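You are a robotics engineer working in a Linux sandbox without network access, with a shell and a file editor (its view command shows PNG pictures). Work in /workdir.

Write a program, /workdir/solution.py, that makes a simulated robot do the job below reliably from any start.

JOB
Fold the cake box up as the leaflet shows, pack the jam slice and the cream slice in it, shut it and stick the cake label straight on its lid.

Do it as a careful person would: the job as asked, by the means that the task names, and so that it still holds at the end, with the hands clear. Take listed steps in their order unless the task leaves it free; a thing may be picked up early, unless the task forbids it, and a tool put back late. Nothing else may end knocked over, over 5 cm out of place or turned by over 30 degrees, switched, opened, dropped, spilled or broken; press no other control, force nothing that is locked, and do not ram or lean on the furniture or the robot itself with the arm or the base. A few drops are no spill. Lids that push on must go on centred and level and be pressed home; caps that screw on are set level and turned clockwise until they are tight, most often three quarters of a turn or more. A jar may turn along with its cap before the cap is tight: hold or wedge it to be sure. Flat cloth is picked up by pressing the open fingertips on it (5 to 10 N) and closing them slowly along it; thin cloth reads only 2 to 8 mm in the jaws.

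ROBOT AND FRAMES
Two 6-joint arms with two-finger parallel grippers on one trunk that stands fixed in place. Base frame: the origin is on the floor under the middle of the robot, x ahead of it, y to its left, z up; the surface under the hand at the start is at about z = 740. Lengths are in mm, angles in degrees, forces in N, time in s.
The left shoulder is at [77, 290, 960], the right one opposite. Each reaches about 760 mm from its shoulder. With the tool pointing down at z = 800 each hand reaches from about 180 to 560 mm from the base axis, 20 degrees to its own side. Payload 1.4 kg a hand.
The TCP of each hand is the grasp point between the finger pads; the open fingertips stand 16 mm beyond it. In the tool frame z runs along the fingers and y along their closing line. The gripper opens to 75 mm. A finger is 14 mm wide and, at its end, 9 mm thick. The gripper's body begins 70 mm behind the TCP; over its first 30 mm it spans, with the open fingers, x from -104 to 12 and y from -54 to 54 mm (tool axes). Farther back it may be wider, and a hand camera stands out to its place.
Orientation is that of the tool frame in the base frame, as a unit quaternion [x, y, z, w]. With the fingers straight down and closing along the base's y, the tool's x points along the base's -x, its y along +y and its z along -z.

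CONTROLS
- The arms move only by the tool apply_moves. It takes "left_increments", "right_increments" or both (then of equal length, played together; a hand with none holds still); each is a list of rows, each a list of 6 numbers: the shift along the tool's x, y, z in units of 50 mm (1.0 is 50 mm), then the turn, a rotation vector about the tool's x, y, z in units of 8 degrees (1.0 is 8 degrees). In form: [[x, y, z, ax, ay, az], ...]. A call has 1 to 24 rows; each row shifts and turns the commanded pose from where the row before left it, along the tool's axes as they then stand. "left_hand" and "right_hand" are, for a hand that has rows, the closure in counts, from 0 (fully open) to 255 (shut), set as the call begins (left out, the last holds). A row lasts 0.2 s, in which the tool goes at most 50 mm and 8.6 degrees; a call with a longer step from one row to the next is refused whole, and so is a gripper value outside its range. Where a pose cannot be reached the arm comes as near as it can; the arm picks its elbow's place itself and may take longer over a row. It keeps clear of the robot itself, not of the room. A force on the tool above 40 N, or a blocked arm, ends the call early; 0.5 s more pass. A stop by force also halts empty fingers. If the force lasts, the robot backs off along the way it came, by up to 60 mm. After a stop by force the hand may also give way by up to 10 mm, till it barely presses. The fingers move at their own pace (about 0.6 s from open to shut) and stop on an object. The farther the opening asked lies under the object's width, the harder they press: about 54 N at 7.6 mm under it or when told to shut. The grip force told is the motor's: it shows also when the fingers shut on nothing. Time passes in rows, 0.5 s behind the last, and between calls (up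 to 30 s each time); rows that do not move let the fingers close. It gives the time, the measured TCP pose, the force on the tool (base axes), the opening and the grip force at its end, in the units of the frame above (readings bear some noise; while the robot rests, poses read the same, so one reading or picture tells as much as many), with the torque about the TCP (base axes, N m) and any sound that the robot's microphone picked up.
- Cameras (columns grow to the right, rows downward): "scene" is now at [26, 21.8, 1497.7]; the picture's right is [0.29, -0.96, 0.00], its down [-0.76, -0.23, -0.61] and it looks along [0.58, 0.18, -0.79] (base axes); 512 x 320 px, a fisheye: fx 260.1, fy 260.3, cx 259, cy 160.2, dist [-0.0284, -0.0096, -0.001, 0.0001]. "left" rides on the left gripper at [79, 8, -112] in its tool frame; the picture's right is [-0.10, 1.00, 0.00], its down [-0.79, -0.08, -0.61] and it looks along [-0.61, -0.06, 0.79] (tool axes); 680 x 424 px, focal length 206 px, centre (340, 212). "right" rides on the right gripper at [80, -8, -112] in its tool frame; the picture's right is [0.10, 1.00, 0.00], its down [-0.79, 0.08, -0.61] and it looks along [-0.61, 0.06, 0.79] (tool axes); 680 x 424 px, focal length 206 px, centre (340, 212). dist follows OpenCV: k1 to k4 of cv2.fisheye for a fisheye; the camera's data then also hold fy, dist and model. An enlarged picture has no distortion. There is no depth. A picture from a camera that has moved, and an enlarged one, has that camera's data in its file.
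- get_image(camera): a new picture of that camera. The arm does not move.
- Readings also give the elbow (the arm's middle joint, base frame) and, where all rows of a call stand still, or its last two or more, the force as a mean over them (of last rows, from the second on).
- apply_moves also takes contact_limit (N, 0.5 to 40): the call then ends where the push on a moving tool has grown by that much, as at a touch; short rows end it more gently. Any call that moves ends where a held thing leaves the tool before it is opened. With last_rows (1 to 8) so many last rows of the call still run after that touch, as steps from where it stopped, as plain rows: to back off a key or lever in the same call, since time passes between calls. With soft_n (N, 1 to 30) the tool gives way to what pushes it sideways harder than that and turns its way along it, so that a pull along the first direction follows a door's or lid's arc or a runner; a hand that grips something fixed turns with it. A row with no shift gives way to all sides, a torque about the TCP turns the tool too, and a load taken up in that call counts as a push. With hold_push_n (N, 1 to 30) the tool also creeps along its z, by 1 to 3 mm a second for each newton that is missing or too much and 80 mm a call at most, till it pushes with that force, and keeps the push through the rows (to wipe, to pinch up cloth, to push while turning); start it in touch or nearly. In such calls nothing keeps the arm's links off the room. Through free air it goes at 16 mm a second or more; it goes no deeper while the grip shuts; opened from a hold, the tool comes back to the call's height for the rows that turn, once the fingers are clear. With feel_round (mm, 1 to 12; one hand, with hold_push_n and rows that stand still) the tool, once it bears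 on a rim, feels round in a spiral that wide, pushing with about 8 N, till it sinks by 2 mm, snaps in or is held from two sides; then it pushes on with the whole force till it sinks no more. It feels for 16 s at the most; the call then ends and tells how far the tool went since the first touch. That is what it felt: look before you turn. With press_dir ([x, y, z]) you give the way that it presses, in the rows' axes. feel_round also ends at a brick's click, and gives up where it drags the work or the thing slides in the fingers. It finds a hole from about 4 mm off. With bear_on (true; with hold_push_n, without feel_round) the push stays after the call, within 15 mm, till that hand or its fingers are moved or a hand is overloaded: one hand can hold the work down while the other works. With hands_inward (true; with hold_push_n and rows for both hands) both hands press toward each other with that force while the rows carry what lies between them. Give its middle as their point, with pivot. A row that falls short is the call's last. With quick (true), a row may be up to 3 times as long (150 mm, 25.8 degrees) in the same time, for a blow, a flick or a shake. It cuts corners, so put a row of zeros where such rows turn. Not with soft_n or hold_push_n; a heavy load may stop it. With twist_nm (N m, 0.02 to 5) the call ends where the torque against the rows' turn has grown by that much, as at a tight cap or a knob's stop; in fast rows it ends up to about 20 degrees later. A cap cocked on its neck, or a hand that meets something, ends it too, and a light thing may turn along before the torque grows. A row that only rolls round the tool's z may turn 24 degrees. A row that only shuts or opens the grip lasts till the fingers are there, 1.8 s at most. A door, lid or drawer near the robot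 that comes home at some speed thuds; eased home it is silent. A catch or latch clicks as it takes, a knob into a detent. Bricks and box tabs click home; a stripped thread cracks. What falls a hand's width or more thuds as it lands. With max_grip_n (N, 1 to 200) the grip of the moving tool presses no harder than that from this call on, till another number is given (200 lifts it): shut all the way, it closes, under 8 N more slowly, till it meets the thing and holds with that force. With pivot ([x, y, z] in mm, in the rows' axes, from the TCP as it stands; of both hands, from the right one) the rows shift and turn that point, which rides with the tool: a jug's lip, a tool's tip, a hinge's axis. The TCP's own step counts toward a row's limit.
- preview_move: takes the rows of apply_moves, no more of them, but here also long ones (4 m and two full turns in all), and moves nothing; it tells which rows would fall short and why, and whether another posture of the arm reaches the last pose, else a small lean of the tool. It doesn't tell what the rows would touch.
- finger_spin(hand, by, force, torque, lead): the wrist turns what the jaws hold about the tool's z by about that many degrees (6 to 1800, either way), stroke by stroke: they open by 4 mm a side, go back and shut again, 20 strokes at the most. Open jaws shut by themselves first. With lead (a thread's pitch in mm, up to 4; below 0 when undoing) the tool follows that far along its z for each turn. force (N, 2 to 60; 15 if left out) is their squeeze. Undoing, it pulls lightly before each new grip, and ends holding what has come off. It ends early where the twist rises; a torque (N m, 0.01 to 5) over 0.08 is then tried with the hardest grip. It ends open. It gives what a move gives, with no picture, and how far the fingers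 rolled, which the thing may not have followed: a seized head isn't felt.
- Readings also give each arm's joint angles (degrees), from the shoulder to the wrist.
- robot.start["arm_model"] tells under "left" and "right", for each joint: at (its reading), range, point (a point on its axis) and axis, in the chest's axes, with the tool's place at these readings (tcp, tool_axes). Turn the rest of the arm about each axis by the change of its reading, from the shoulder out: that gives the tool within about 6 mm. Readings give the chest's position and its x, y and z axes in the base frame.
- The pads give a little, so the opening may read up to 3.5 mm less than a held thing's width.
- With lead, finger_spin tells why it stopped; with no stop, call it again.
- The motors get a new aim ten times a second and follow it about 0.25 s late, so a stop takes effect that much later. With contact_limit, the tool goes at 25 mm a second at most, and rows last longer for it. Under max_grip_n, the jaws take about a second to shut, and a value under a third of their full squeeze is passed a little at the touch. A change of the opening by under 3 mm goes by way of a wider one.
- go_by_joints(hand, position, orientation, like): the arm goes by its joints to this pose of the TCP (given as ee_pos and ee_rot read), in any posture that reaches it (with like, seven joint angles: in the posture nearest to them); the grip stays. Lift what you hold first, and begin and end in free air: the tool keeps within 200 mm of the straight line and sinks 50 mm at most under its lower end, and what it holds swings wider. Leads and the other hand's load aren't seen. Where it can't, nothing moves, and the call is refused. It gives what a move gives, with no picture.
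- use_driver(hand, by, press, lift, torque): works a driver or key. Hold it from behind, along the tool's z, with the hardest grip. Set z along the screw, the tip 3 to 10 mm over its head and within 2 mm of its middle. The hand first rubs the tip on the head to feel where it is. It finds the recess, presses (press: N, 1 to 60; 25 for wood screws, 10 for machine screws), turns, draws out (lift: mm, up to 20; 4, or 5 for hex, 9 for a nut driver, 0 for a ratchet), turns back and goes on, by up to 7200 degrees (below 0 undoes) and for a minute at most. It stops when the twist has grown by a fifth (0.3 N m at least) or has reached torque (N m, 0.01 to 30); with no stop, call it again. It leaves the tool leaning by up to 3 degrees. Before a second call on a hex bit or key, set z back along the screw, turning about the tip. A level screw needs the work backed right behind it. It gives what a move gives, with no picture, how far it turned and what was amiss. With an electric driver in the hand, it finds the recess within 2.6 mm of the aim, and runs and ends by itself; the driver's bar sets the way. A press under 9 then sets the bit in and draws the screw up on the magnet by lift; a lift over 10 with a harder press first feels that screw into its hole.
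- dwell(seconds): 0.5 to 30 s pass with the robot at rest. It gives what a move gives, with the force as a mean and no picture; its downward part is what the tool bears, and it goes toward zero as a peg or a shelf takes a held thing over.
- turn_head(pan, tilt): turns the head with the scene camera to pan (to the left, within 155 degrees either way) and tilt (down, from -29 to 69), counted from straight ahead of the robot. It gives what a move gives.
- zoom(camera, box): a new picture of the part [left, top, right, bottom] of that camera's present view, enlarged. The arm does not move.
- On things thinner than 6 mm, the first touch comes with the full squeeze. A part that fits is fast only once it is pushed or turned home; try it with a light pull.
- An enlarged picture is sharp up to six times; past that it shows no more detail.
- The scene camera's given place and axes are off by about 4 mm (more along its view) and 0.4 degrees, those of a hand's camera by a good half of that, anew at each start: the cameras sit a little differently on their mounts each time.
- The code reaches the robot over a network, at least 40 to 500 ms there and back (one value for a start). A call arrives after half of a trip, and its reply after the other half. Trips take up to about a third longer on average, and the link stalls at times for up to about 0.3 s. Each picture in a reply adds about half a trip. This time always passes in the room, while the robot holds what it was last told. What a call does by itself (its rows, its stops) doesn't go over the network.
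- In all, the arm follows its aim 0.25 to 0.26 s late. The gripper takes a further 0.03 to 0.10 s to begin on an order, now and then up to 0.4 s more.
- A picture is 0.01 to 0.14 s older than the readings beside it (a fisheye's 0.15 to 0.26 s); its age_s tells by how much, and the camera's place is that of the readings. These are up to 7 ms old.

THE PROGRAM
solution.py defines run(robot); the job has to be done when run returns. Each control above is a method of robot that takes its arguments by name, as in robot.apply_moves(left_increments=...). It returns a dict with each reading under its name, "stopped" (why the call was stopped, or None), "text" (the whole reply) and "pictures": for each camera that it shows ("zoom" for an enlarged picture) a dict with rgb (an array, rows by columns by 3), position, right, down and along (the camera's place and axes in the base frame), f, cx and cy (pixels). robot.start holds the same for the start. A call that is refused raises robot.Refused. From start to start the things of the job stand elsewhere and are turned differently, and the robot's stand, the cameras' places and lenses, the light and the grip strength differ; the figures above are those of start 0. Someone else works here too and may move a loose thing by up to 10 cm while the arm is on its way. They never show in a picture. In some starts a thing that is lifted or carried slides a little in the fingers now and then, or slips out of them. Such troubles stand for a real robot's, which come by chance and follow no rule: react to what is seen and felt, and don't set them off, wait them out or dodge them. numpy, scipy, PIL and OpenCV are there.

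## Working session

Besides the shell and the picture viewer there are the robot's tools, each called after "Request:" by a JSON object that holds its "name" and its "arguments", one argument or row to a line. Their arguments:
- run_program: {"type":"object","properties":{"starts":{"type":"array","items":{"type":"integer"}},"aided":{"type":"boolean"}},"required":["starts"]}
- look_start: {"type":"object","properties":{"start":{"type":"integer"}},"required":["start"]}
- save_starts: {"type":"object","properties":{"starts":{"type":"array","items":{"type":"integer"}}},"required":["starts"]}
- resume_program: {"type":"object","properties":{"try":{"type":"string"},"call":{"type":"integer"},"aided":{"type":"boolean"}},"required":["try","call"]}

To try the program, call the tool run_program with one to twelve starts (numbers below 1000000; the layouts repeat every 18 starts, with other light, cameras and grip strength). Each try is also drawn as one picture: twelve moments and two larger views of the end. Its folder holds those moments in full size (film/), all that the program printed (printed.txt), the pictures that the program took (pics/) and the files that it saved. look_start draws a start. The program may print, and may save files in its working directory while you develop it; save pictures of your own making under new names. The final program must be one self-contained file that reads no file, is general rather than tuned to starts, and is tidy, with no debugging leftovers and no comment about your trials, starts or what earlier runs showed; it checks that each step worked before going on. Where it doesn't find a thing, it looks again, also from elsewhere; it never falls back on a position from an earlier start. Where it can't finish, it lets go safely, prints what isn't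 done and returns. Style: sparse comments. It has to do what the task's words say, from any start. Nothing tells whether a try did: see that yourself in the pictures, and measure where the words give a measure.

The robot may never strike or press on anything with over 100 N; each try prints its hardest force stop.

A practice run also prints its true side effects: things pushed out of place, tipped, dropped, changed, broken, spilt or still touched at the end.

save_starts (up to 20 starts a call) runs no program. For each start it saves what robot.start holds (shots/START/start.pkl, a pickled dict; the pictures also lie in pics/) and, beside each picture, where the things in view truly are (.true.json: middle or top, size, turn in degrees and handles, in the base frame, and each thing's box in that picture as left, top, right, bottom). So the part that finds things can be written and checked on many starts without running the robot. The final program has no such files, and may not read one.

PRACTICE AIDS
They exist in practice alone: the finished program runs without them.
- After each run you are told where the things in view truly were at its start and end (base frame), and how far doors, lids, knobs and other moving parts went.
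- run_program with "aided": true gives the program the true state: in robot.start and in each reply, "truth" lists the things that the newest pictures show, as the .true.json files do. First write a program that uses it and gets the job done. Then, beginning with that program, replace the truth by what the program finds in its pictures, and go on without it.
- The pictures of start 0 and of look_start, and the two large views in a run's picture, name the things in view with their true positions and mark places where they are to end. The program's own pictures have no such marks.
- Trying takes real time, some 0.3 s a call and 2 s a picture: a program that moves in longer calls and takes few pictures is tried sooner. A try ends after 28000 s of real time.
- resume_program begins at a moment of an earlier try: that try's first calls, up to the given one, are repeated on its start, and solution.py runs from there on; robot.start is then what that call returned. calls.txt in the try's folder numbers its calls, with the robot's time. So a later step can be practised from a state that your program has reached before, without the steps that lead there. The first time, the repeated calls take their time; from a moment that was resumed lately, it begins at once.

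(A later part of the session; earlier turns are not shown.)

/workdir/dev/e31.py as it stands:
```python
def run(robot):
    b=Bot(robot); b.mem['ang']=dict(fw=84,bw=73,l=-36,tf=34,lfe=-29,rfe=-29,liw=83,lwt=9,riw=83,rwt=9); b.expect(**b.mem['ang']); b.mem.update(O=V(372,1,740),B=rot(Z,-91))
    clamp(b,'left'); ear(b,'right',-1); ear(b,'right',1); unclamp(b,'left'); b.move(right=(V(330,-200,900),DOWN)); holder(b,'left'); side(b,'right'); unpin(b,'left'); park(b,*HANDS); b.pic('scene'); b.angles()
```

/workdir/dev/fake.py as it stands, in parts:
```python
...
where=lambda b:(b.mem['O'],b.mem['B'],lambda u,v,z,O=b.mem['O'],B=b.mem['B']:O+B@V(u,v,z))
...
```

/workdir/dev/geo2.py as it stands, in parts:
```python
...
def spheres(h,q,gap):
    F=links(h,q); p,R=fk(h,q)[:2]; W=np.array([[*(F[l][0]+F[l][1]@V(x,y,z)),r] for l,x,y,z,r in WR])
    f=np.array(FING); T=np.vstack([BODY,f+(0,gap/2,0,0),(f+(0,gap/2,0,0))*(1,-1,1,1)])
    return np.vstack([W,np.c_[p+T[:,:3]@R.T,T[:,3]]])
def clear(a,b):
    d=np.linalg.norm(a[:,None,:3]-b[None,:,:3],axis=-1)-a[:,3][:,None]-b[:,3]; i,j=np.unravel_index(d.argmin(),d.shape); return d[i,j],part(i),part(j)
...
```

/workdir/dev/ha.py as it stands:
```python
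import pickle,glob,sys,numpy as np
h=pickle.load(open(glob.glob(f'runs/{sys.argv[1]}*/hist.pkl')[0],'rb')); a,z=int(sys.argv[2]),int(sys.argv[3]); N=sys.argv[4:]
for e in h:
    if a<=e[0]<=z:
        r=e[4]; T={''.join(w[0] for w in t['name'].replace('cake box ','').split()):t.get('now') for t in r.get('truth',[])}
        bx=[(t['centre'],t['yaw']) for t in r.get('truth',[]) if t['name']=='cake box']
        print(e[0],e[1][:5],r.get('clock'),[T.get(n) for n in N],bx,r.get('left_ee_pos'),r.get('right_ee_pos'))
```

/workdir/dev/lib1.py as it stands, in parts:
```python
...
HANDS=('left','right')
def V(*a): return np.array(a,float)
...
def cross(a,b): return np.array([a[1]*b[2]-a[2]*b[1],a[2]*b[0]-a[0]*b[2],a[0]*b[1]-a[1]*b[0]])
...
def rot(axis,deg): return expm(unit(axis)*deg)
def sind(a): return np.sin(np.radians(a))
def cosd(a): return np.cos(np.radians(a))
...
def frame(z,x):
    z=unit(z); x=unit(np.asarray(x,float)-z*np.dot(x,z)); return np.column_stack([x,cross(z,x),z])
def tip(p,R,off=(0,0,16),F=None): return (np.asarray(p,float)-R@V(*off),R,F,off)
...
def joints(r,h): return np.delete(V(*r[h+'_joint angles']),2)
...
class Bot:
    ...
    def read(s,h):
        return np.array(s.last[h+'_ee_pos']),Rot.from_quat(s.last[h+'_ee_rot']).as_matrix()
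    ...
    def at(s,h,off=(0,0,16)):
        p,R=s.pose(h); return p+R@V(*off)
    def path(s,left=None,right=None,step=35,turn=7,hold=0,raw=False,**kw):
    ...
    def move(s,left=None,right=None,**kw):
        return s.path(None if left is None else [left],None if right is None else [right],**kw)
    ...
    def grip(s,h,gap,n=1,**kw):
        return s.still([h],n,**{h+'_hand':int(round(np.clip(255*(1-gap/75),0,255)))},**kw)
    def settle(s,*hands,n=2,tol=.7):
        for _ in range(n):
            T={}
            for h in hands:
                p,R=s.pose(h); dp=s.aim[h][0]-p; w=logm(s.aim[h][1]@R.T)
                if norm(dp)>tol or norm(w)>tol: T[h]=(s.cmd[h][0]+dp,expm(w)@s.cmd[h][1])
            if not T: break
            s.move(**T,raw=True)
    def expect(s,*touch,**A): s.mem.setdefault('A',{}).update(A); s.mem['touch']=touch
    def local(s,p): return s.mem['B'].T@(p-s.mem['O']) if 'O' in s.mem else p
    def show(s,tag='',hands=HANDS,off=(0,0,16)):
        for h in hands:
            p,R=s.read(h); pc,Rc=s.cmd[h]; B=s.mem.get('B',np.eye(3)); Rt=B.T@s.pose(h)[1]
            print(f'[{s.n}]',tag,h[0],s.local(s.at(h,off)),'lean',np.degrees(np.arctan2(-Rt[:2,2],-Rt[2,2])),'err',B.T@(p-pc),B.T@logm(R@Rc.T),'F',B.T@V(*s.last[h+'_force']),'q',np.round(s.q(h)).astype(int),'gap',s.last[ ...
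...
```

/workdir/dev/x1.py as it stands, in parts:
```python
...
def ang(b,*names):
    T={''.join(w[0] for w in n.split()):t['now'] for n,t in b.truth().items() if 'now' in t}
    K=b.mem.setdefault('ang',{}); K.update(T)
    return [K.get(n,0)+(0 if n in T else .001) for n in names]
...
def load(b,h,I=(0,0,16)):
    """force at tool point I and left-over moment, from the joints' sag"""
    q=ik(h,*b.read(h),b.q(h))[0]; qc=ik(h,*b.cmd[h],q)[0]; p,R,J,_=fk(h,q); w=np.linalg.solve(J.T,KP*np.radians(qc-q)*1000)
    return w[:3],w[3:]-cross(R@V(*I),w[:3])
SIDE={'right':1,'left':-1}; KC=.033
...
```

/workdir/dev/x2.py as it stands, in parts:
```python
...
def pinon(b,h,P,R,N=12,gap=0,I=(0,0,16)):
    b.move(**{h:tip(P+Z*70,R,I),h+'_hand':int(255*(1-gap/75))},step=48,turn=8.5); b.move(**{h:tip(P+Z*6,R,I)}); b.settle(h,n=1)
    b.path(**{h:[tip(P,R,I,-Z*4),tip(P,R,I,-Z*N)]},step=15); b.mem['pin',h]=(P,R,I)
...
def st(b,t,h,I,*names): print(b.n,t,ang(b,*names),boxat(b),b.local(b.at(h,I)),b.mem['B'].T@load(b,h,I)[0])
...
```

Request:
{"name": "resume_program", "arguments": {
  "try": "048_start3",
  "call": 216,
  "aided": true
}}

```text
start 3: the program ran to its end; ended at 331 s after 16 calls; force stops 0; side effects: none; picture: runs/049_start3/film.png
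truly, at the start (base frame, mm): cake box middle [407.0, -41.0, 741.0], turned -89.0 degrees; jam slice middle [354.0, 199.0, 753.0], turned -63.0 degrees; cake box inside top [411.0, -41.0, 742.0], turned -89.0 degrees; cream slice middle [621.0, 228.0, 753.0], turned -139.0 degrees; cake label middle [468.0, -371.0, 815.0], turned -108.0 degrees; cake box right front ear middle [339.0, -145.0, 741.0], turned to -0.0 degrees (shut 90.0, open 0.0); cake box left front ear middle [335.0, 61.0, 741.0], turned to -0.0 degrees (shut 90.0, open 0.0); cake box right outer wall middle [409.0, -153.0, 741.0], turned to -0.0 degrees (shut 90.0, open 0.0); cake box right wall top middle [409.0, -181.0, 741.0], turned to -0.0 degrees (shut 90.0, open 0.0); cake box front wall middle [335.0, -42.0, 741.0], turned to 0.0 degrees (shut 90.0, open 0.0); cake box right inner wall middle [410.0, -209.0, 741.0], turned to -0.0 degrees (shut 90.0, open 0.0); cake box left outer wall middle [405.0, 71.0, 741.0], turned to -0.0 degrees (shut 90.0, open 0.0); cake box left wall top middle [405.0, 99.0, 741.0], turned to -0.0 degrees (shut 90.0, open 0.0); cake box left inner wall middle [404.0, 127.0, 741.0], turned to -0.0 degrees (shut 90.0, open 0.0); cake box right back ear middle [479.0, -143.0, 741.0], turned to 0.0 degrees (shut 90.0, open 0.0); cake box left back ear middle [475.0, 63.0, 741.0], turned to 0.0 degrees (shut 90.0, open 0.0)
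truly, at the end (base frame, mm): cake box middle [373.0, 1.0, 742.0], turned -90.0 degrees; jam slice middle [336.0, 356.0, 753.0], turned -1.0 degrees; cake box inside top [377.0, 1.0, 743.0], turned -90.0 degrees; cream slice middle [621.0, 228.0, 753.0], turned -139.0 degrees; cake label middle [468.0, -371.0, 815.0], turned -108.0 degrees; cake box left inner wall middle [373.0, 144.0, 767.0], turned to 84.0 degrees (shut 90.0, open 0.0); cake box right inner wall middle [373.0, -141.0, 767.0], turned to 82.4 degrees (shut 90.0, open 0.0); cake box left front ear middle [315.0, 101.0, 767.0], turned to -28.9 degrees (shut 90.0, open 0.0); cake box left wall top middle [373.0, 141.0, 741.0], turned to 6.9 degrees (shut 90.0, open 0.0); cake box right wall top middle [373.0, -139.0, 741.0], turned to 7.8 degrees (shut 90.0, open 0.0); cake box right front ear middle [341.0, -93.0, 767.0], turned to 58.5 degrees (shut 90.0, open 0.0); cake box left outer wall middle [373.0, 113.0, 742.0], turned to -3.5 degrees (shut 90.0, open 0.0); cake box right outer wall middle [373.0, -111.0, 741.0], turned to 0.6 degrees (shut 90.0, open 0.0); cake box left back ear middle [426.0, 104.0, 767.0], turned to -1.4 degrees (shut 90.0, open 0.0); cake box right back ear middle [409.0, -92.0, 769.0], turned to 61.1 degrees (shut 90.0, open 0.0); cake box left lid wing middle [474.0, 97.0, 815.0], turned to -0.7 degrees (shut 90.0, open 0.0)
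truly, parts that move: cake box right front ear turns from 90 (shut) to 0 (open) degrees: -0 at the start, -28.7 to 147.8 on the way, 58.5 at the end; cake box left front ear turns from 90 (shut) to 0 (open) degrees: -0 at the start, -29 to -0 on the way, -28.9 at the end; cake box right outer wall turns from 90 (shut) to 0 (open) degrees: -0 at the start, -1.2 to 8.9 on the way, 0.6 at the end; cake box right wall top turns from 90 (shut) to 0 (open) degrees: -0 at the start, -0 to 11.7 on the way, 7.8 at the end; cake box front wall turns from 90 (shut) to 0 (open) degrees: 0 at the start, 0 to 93.3 on the way, 84.2 at the end; cake box right inner wall turns from 90 (shut) to 0 (open) degrees: -0 at the start, -0 to 118 on the way, 82.4 at the end; cake box left outer wall turns from 90 (shut) to 0 (open) degrees: -0 at the start, -36.8 to 0.1 on the way, -3.5 at the end; cake box left wall top turns from 90 (shut) to 0 (open) degrees: -0 at the start, -0 to 9 on the way, 6.9 at the end
218 12N [83.6, 65.6, 86.6, 84.0, 0.1, 7.8, 82.5] ([373.0, 1.0, 741.0], -90.0, 0) [83.6 -2.  18.7] [ 3.2 -3.4  2.8]
[218]  r [83.6 -2.  18.7] lean [ -0.5 -11.5] err [ 0.1 -1.9 -5.3] [-0.5 -0.4 -0.3] F [ 1.1 -1.1 -1.5] q [ 34  36 105  30  96  38] gap 1.3 9.3
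219 15 [92.4, 65.6, 87.0, 84.3, 0.1, 7.8, 82.4] ([373.0, 1.0, 741.0], -90.0, 0) [84.4  1.8 10.3] [ 4.5 -6.9 -9. ]
[219]  r [84.4  1.8 10.3] lean [ -0.7 -12. ] err [-17.3  29.   20.6] [ 5.7  3.4 -0.5] F [-1.3  2.9  9.2] q [ 33  38 105  28  96  38] gap 1.3 9.5
222 tilt [83.5, 65.6, 75.4, 78.2, 0.1, 7.8, 82.4] ([373.0, 1.0, 741.0], -90.0, 0) [78.5 -1.5 35.7] [ 3.2 -2.6  1. ]
[222]  r [78.5 -1.5 35.7] lean [ 17.4 -12.3] err [-1.  -1.4 -2.3] [-0.4 -0.6 -0.2] F [-1.   1.1  0. ] q [ 27  29 116  17  80  35] gap 0.0 36.0
223 (36, 18, 12, -4) [92.9, 76.1, 51.3, 57.6, 0.0, 7.8, 82.4] ([373.0, 1.0, 741.0], -90.0, 0) [96.1 -6.9 25.7] [ -0.   -1.1 -10.2]
[223]  r [96.1 -6.9 25.7] lean [ 13.4 -11.3] err [-10.   22.   19.7] [ 4.5  2.3 -0.3] F [ 1.4 -0.6 10. ] q [ 26  30 117  18  82  34] gap 0.0 36.2
224 (34, 18, 22, -4) [93.1, 77.8, 50.2, 56.5, -0.1, 7.8, 82.4] ([373.0, 1.0, 741.0], -90.0, 0) [ 99.4 -10.   22.2] [ -1.2   1.4 -20.3]
[224]  r [ 99.4 -10.   22.2] lean [ 12.7 -10.9] err [-29.2  44.9  38.2] [ 8.9  7.3 -0.6] F [ 1.2  2.1 20.7] q [ 26  30 117  18  83  34] gap 0.0 36.3
225 (30, 8, 22, -3) [93.3, 80.4, 46.7, 55.0, -0.1, 7.8, 82.4] ([373.0, 1.0, 741.0], -90.0, 0) [100.5  -9.6  22.1] [ -3.4   2.7 -20.9]
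[225]  r [100.5  -9.6  22.1] lean [  3.5 -10.4] err [-19.3  38.1  37.3] [ 7.8  4.7 -0.9] F [ 3.1 -0.3 20.9] q [ 30  32 111  26  92  36] gap 0.0 35.5
226 (26, 0, 22) [93.3, 81.4, 43.7, 52.8, 0.0, 7.8, 82.4] ([373.0, 1.0, 741.0], -90.0, 0) [103.2  -9.7  20.7] [ -4.3   5.1 -21.3]
[226]  r [103.2  -9.7  20.7] lean [ -4.5 -10.6] err [-8.7 30.6 37.9] [ 6.9  1.4 -0.5] F [ 2.9 -2.3 22.6] q [ 33  36 106  33  99  38] gap 0.0 35.9
228 open [84.3, 74.6, 58.4, 61.0, 0.0, 7.8, 82.4] ([373.0, 1.0, 741.0], -90.0, 0) [91.1 -1.  24. ] [-2.6  2.1 -2.6]
229 rest [84.2, 74.6, 58.4, 61.0, 0.0, 7.8, 82.4] ([373.0, 1.0, 741.0], -90.0, 0) [85.7 -0.1 86.1] [ 2.5 -2.4  1.3]
[232]  [373.0, 1.0, 742.0] -90.0 1 {'lbe': -1, 'lfe': -28, 'liw': 84, 'llw': 0, 'low': -3, 'lwt': 6, 'rbe': 61, 'rfe': 58, 'riw': 82, 'row': 0, 'rwt': 7}
```

```bash
cd /workdir && python3 dev/ha.py 048 188 201 bw l low liw | cut -c1-170
```

```text
188 apply 273.4 [92.5, None, -12.3, 89.8] [([378.0, -5.0, 745.0], -89.0)] [371.2, 135.3, 779.4] [381.4, -78.9, 782.1]
189 apply 274.4 [91.9, None, -11.7, 89.4] [([377.0, -5.0, 745.0], -90.0)] [371.2, 135.4, 779.4] [382.5, -79.2, 781.6]
190 apply 275.8 [None, None, -11.2, 89.1] [([377.0, -5.0, 745.0], -90.0)] [371.2, 135.3, 779.4] [362.8, -84.2, 835.2]
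191 apply 276.5 [None, None, -10.5, 88.5] [([375.0, -5.0, 745.0], -90.0)] [370.8, 135.6, 780.5] [362.5, -84.5, 834.9]
192 apply 277.9 [74.9, None, -10.6, 84.1] [([369.0, -22.0, 745.0], -92.0)] [371.3, 135.4, 780.4] [362.5, -84.5, 834.9]
193 apply 278.9 [74.7, None, None, 83.7] [([369.0, -21.0, 745.0], -92.0)] [365.0, 140.6, 846.7] [362.4, -84.5, 834.8]
194 apply 280.5 [None, None, -10.5, 83.7] [([369.0, -21.0, 745.0], -92.0)] [365.5, 141.1, 846.3] [330.1, -201.9, 899.5]
195 apply 281.6 [74.7, -44.2, -10.5, 83.7] [([369.0, -21.0, 745.0], -92.0)] [346.8, 22.8, 832.1] [330.8, -201.6, 899.6]
196 apply 282.6 [74.7, -44.2, -10.5, 83.7] [([369.0, -21.0, 745.0], -92.0)] [348.4, 22.9, 771.4] [330.8, -201.4, 899.6]
197 apply 283.4 [74.6, -44.2, -5.2, 83.6] [([369.0, -22.0, 743.0], -92.0)] [346.8, 20.5, 765.9] [330.8, -201.5, 899.6]
198 apply 284.8 [74.2, -44.2, -0.0, 83.6] [([369.0, -21.0, 741.0], -92.0)] [347.0, 23.9, 760.2] [330.8, -201.4, 899.6]
199 apply 286.4 [74.2, None, -0.0, 83.6] [([369.0, -21.0, 741.0], -92.0)] [347.7, 24.2, 760.4] [364.6, -134.8, 836.5]
200 apply 287.2 [74.2, None, -0.0, None] [([369.0, -21.0, 741.0], -92.0)] [347.7, 24.2, 760.4] [363.8, -136.4, 835.4]
201 apply 290.8 [74.0, None, -0.0, None] [([369.0, -20.0, 741.0], -92.0)] [347.5, 24.6, 760.3] [363.4, -121.0, 757.9]
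```

```bash
cd /workdir && cat > dev/hl.py <<'E'
import pickle,glob,sys,numpy as np
exec(open('dev/lib1.py').read()); exec(open('dev/card.py').read()); exec(open('dev/geo2.py').read())
h=pickle.load(open(glob.glob(f'runs/{sys.argv[1]}*/hist.pkl')[0],'rb'))
for e in h:
    r=e[4]
    if 'left_ee_pos' in r and int(sys.argv[2])<=e[0]<=int(sys.argv[3]):
        d=clear(*[spheres(k,joints(r,k),r[k+'_finger_gap']) for k in HANDS])
        print(e[0],*[f"{k[0]} {V(*r[k+'_ee_pos'])} F{V(*r[k+'_force'])} M{np.round(r[k+'_moment'],2).tolist()}" for k in HANDS],round(d[0]),*d[1:])
E
python3 dev/hl.py 048 203 211; python3 dev/hl.py 047 166 169
```

```text
203 l [347.4  24.7 760.3] F[-1.3  0.7  8.5] M[-0.01, -0.05, 0.02] r [ 363.5 -119.5  769.6] F[ 0.4 -5.5 -1.3] M[0.0, -0.04, 0.04] 70 arm1 arm1
204 l [347.4  24.7 760.3] F[-1.5  0.1  7.6] M[0.08, -0.04, 0.04] r [ 364.  -116.3  778.6] F[ 0.  -4.1 -2.4] M[-0.11, -0.03, 0.03] 64 arm1 arm1
205 l [347.4  24.7 760.3] F[-0.8  0.2  7.1] M[0.06, -0.02, -0.02] r [ 363.9 -111.4  787.2] F[-0.1 -3.9 -1.1] M[-0.09, -0.11, 0.09] 56 arm1 arm1
206 l [347.4  24.7 760.3] F[-0.3 -0.4  7.9] M[0.05, -0.04, 0.0] r [ 363.8 -103.9  795.3] F[-1.  -4.6  2.4] M[-0.07, -0.08, 0.07] 46 arm1 arm1
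207 l [347.4  24.7 760.3] F[0.4 0.5 8.6] M[0.05, -0.05, -0.01] r [ 364.4 -103.   797.8] F[ 4.6 -1.5  2.9] M[-0.28, 0.09, 0.1] 54 arm1 arm1
208 l [347.5  24.5 760.1] F[0.2 1.3 8.4] M[-0.01, -0.04, 0.01] r [ 365.3 -105.   809. ] F[ 3.  -3.7  5.6] M[-0.47, 0.08, 0.0] 68 body fing
209 l [346.6  27.6 760.3] F[0.2 0.3 8. ] M[0.09, -0.09, 0.02] r [ 381.2 -102.1  832.5] F[ 1.5 -4.   6.7] M[-0.32, 0.0, 0.01] 66 body fing
210 l [346.6  27.5 760.3] F[-0.2  0.5  8.5] M[0.03, 0.02, 0.0] r [374.5 -96.2 824.4] F[ 0.3 -1.   1.5] M[0.06, -0.12, 0.02] 68 body fing
211 l [346.6  27.5 760.3] F[-0.9  0.7  9.7] M[0.09, 0.05, 0.05] r [ 367.4 -104.   813. ] F[0.6 0.2 0.7] M[0.03, -0.02, 0.03] 85 body fing
166 l [354.   50.9 758.8] F[-1.6  0.5 14.1] M[0.01, -0.02, -0.01] r [ 331.9 -115.1  782.7] F[-6.3 -1.8  1.4] M[0.07, -0.08, -0.08] 72 body cam
167 l [354.   50.9 758.9] F[-0.6  0.7 14. ] M[-0.03, -0.03, -0.04] r [ 331.7 -114.7  782.6] F[-0.3 -0.2  1.8] M[0.09, -0.01, -0.08] 71 body cam
168 l [354.3  50.8 758.9] F[-0.5  0.7 14. ] M[-0.05, 0.05, -0.03] r [ 338.  -114.8  782.7] F[ 1.6 -0.4 -0.3] M[0.07, -0.03, -0.28] 73 body cam
169 l [355.5  46.2 767.2] F[-2.7  0.9  1.7] M[-0.15, 0.04, 0.05] r [ 354.5 -114.8  783.8] F[ 0.8 -0.8  0.3] M[-0.02, -0.1, 0.02] 69 body cam
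```

```bash
cd /workdir && cat > dev/x3.py <<'E'
def cnt(gap): return int(255*(1-gap/75))
def holder(b,h,u=45,v=-22,lean=22,N=9):
    O,B,W=where(b); U,Vv=B[:,0],B[:,1]; s=SIDE[h]
    pinon(b,h,W(s*u,v,1.5),rot(Vv,s*lean)@rot(U,5)@frame(-Z,-Vv),N,I=(0,-8*s,16))
def clamp(b,h,u=141,z=24,gap=30,v=-8,N=3,lean=10,back=0):
    O,B,W=where(b); U,Vv=B[:,0],B[:,1]; s=SIDE[h]; R=rot(U,back)@frame(-Z,-Vv); P=W(s*u,v,z); b.expect(h[0]+'iw',h[0]+'ow',h[0]+'wt')
    b.move(**{h:tip(P+Z*65,R),h+'_hand':cnt(gap)},step=48,turn=8.5); b.move(**{h:tip(P+Z*36,R)}); b.settle(h,n=1); b.move(**{h:tip(P,R)},step=15)
    b.grip(h,0,1,max_grip_n=25); Q=rot(Vv,s*lean); b.move(**{h:tip(P-Z*z+Q@Z*z,Q@R,F=-Z*N)}); b.mem['clamp',h]=(P,R,gap)
def unclamp(b,h):
    P,R,gap=b.mem['clamp',h]; b.expect(h[0]+'iw',h[0]+'ow',h[0]+'wt'); b.move(**{h:tip(P,R)}); b.grip(h,gap,1,max_grip_n=200); b.move(**{h:tip(P+Z*70,R)})
def ear(b,h,t,top=150):
    O,B,W=where(b); U,Vv=B[:,0],B[:,1]; s=SIDE[h]; nm=('fw',h[0]+'fe') if t<0 else('bw',h[0]+'be',h[0]+'lw','l')
    def e(wall,a,up=0,yaw=None,r=33,z=25,N=0):
        d=Vv*t*cosd(wall)+Z*sind(wall); n=Z*cosd(wall)-Vv*t*sind(wall)
        P=W(s*83.3,t*46,.7)+d*z+(s*U*cosd(a)+n*sind(a))*r
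        y=a if yaw is None else yaw; o=s*U*cosd(y)-t*Vv*sind(y); R=rot(cross(Z,o),28*(t>0))@frame(-Z,t*o)
        return tip(P-R[:,2]*up,R,F=-Z*N)
    w,a0=ang(b,*nm[:2]); I=(0,0,16); b.expect(**dict(zip(nm,ang(b,*nm))))
    k=dict(yaw=max(a0,14)) if t<0 else {}; gap=36 if t<0 else 22
    b.move(**{h:e(w,a0,up=65,**k),h+'_hand':cnt(gap)},step=48,turn=8.5); b.move(**{h:e(w,a0,up=28,**k)}); b.settle(h,n=1); b.move(**{h:e(w,a0,**k)},step=15); st(b,'down',h,I,*nm)
    b.expect(*nm[:2])
    b.move(**{h:e(w,14) if t<0 else e(88,0)},step=10)
    b.grip(h,0,1,max_grip_n=8); st(b,'grip',h,I,*nm)
    for a in(45,90,120,top,88):
        b.expect(*nm[:2],**{nm[0]:90,nm[1]:a}); b.move(**{h:e(90,a,N=1.5)},step=10); st(b,a,h,I,*nm)
    b.grip(h,24,1,max_grip_n=200); b.move(**{h:e(88,85,up=60)},step=20); st(b,'rest',h,I,*nm); b.expect(**{nm[0]:78,nm[1]:80})
def side(b,h):
    O,B,W=where(b); U,Vv=B[:,0],B[:,1]; s=SIDE[h]; nm=('fw','bw')+tuple(h[0]+n for n in('fe','be','ow','wt','iw'))
    def f(u,z,lean,gap,P=0,N=0): return tip(W(s*u,0,z),rot(Vv,s*lean)@rot(U,12)@frame(-Z,-Vv),(0,-s*gap/2,16),-s*U*P-Z*N)
    def a(al,r,P): return f(85.6+r*cosd(al),r*sind(al),0,75,P,-1)
    I=(0,-s*37.5,16); b.expect(*nm[4:])
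    b.move(**{h:f(153,80,0,75),h+'_hand':0},step=48,turn=8.5); b.settle(h,n=1); b.path(**{h:[f(153,5,0,75),f(151,0,0,75,0,5),f(143,0,0,75,3,5),f(143,0,0,75,6,4)]},step=12,hold=1); st(b,'down',h,I,*nm)
    for p in((15,57,5),(35,57,4),(55,56,3),(72,55,2)):
        b.move(**{h:a(*p)},step=6); st(b,p[0],h,I,*nm)
    b.path(**{h:[f(90,50,0,75,2),f(86.5,43,20,75,1)]},step=8); st(b,'up',h,I,*nm); b.move(**{h:f(86.5,43,45,75,1)},step=8); st(b,'tilt',h,I,*nm)
    for z,lean,gap in((43,45,58),(43,45,40),(42,0,40),(30,0,28),(24,0,16)):
        b.move(**{h:f(86.5,z,lean,gap,1),h+'_hand':cnt(gap)},step=8,hold=1); st(b,(z,lean,gap),h,(0,-s*gap/2,16),*nm)
    b.move(**{h:f(86.5,26,0,6),h+'_hand':255},max_grip_n=12,hold=5); st(b,'shut',h,(0,0,16),*nm); b.show('',[h])
    O,B,W=where(b); U,Vv=B[:,0],B[:,1]; I=(0,0,16)
    def f(z,lean=0,N=0,du=0): return tip(W(s*(83.3+du),0,z),rot(Vv,s*lean)@rot(U,12)@frame(-Z,-Vv),F=-Z*N)
    done=lambda:ang(b,nm[5])[0]>80
    for N in(14,21,27):
        b.move(**{h:f(22,0,N)},step=12,hold=1); st(b,N,h,I,*nm)
        if done() or b.local(b.at(h))[2]<12: break
    if not done():
        b.move(**{h:f(20)}); b.move(**{h:f(38),h+'_hand':cnt(9)},hold=1); b.move(**{h:f(38,18,0,-4),h+'_hand':255},hold=3); st(b,'tilt',h,I,*nm)
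        for p in((36,18,12,-4),(34,18,22,-4),(30,8,22,-3),(26,0,22)):
            b.move(**{h:f(*p)},step=12,hold=1); st(b,p,h,I,*nm)
    z=b.local(b.at(h))[2]; b.move(**{h:f(z)}); b.grip(h,24,1,max_grip_n=200); st(b,'open',h,I,*nm); b.move(**{h:f(90)},step=20); st(b,'rest',h,I,*nm)
E
./res.sh 045 157 dev/lib1.py dev/card.py dev/x1.py dev/x2.py dev/x3.py dev/e31.py; python3 dev/fake.py 045 157 2>&1 | cut -c1-200
```

```text
167 ['run:3', 'ear:-24'] {'r>riw': (-1, 'up25', 0)}
175 ['run:3', 'ear:-29'] {'r>riw': (1, 'up9', 0)}
176 ['run:3', 'ear:-29'] {'r>riw': (0, 'up21', 0), 'r>rlw': (0, 'up29', 0)}
177 ['run:3', 'ear:-27'] {'r>riw': (1, 'up32', 0)}
179 ['run:3', 'ear:-24'] {'r>rlw': (0, 'up32', 0)}
204 ['run:3', 'side:-12'] {'r>rbe': (1, 'up9', 0)}
205 ['run:3', 'side:-12'] {'r>rfe': (1, 'up9', 0), 'r>rbe': (0, 'up17', 0)}
206 ['run:3', 'side:-11'] {'r>rfe': (1, 'up9', 0), 'r>rbe': (-1, 'up13', 0)}
207 ['run:3', 'side:-6'] {'r>rfe': (0, 'up9', 0), 'r>rbe': (-2, 'up13', 0)}
208 ['run:3', 'side:-3'] {'r>rfe': (-1, 'up9', 0), 'r>rbe': (-2, 'up9', 0)}
211 ['run:3', 'side:-1'] {'r>rbe': (1, 'up9', 0)}
212 ['run:3', 'side:-1'] {'r>rfe': (2, 'up13', 0), 'r>rbe': (0, 'up9', 0)}
213 ['run:3', 'side:-1'] {'r>rfe': (1, 'up17', 0), 'r>rbe': (-1, 'up13', 0)}
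214 ['run:3', 'side:-1'] {'r>rfe': (1, 'up9', 0), 'r>rbe': (-2, 'up13', 0)}
215 ['run:3', 'side:0'] {'r>rfe': (-1, 'up13', 0), 'r>rbe': (-2, 'up9', 0), 'r>base': (-2, 'up17', 0)}
dry run done
```

```bash
cd /workdir; ls; wc -l dev/*.py
```

```text
__pycache__
dev
mk.sh
mont.py
pics
res.sh
runs
shots
solution.py
start0
v.sh
   34 dev/cal.py
   27 dev/cal1.py
   27 dev/cal2.py
   26 dev/card.py
   18 dev/coll1.py
   54 dev/coll2.py
   27 dev/coll3.py
   33 dev/coll4.py
   13 dev/coll5.py
   25 dev/deck1.py
   24 dev/e1.py
   24 dev/e10.py
    7 dev/e11.py
    7 dev/e12.py
   12 dev/e13.py
   18 dev/e14.py
   20 dev/e15.py
   17 dev/e16.py
   23 dev/e17.py
    4 dev/e18.py
   12 dev/e19.py
   20 dev/e2.py
   11 dev/e20.py
   12 dev/e21.py
   15 dev/e22.py
   13 dev/e23.py
   32 dev/e24.py
   16 dev/e25.py
    4 dev/e26.py
   23 dev/e27.py
   26 dev/e28.py
   34 dev/e29.py
   14 dev/e3.py
   36 dev/e30.py
    3 dev/e31.py
   13 dev/e32.py
    9 dev/e4.py
   16 dev/e5.py
   17 dev/e6.py
   14 dev/e7.py
   17 dev/e8.py
   17 dev/e9.py
   85 dev/fake.py
   16 dev/geo.py
   32 dev/geo2.py
    7 dev/ha.py
    8 dev/hl.py
    7 dev/hs.py
   14 dev/kin.py
   18 dev/kp.py
   11 dev/kp2.py
   19 dev/lay.py
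  100 dev/lib0.py
  138 dev/lib1.py
   18 dev/rect.py
   20 dev/sup.py
   11 dev/t_hold.py
   52 dev/vis0.py
   22 dev/x0.py
   29 dev/x1.py
   40 dev/x2.py
   49 dev/x3.py
 1510 total
```

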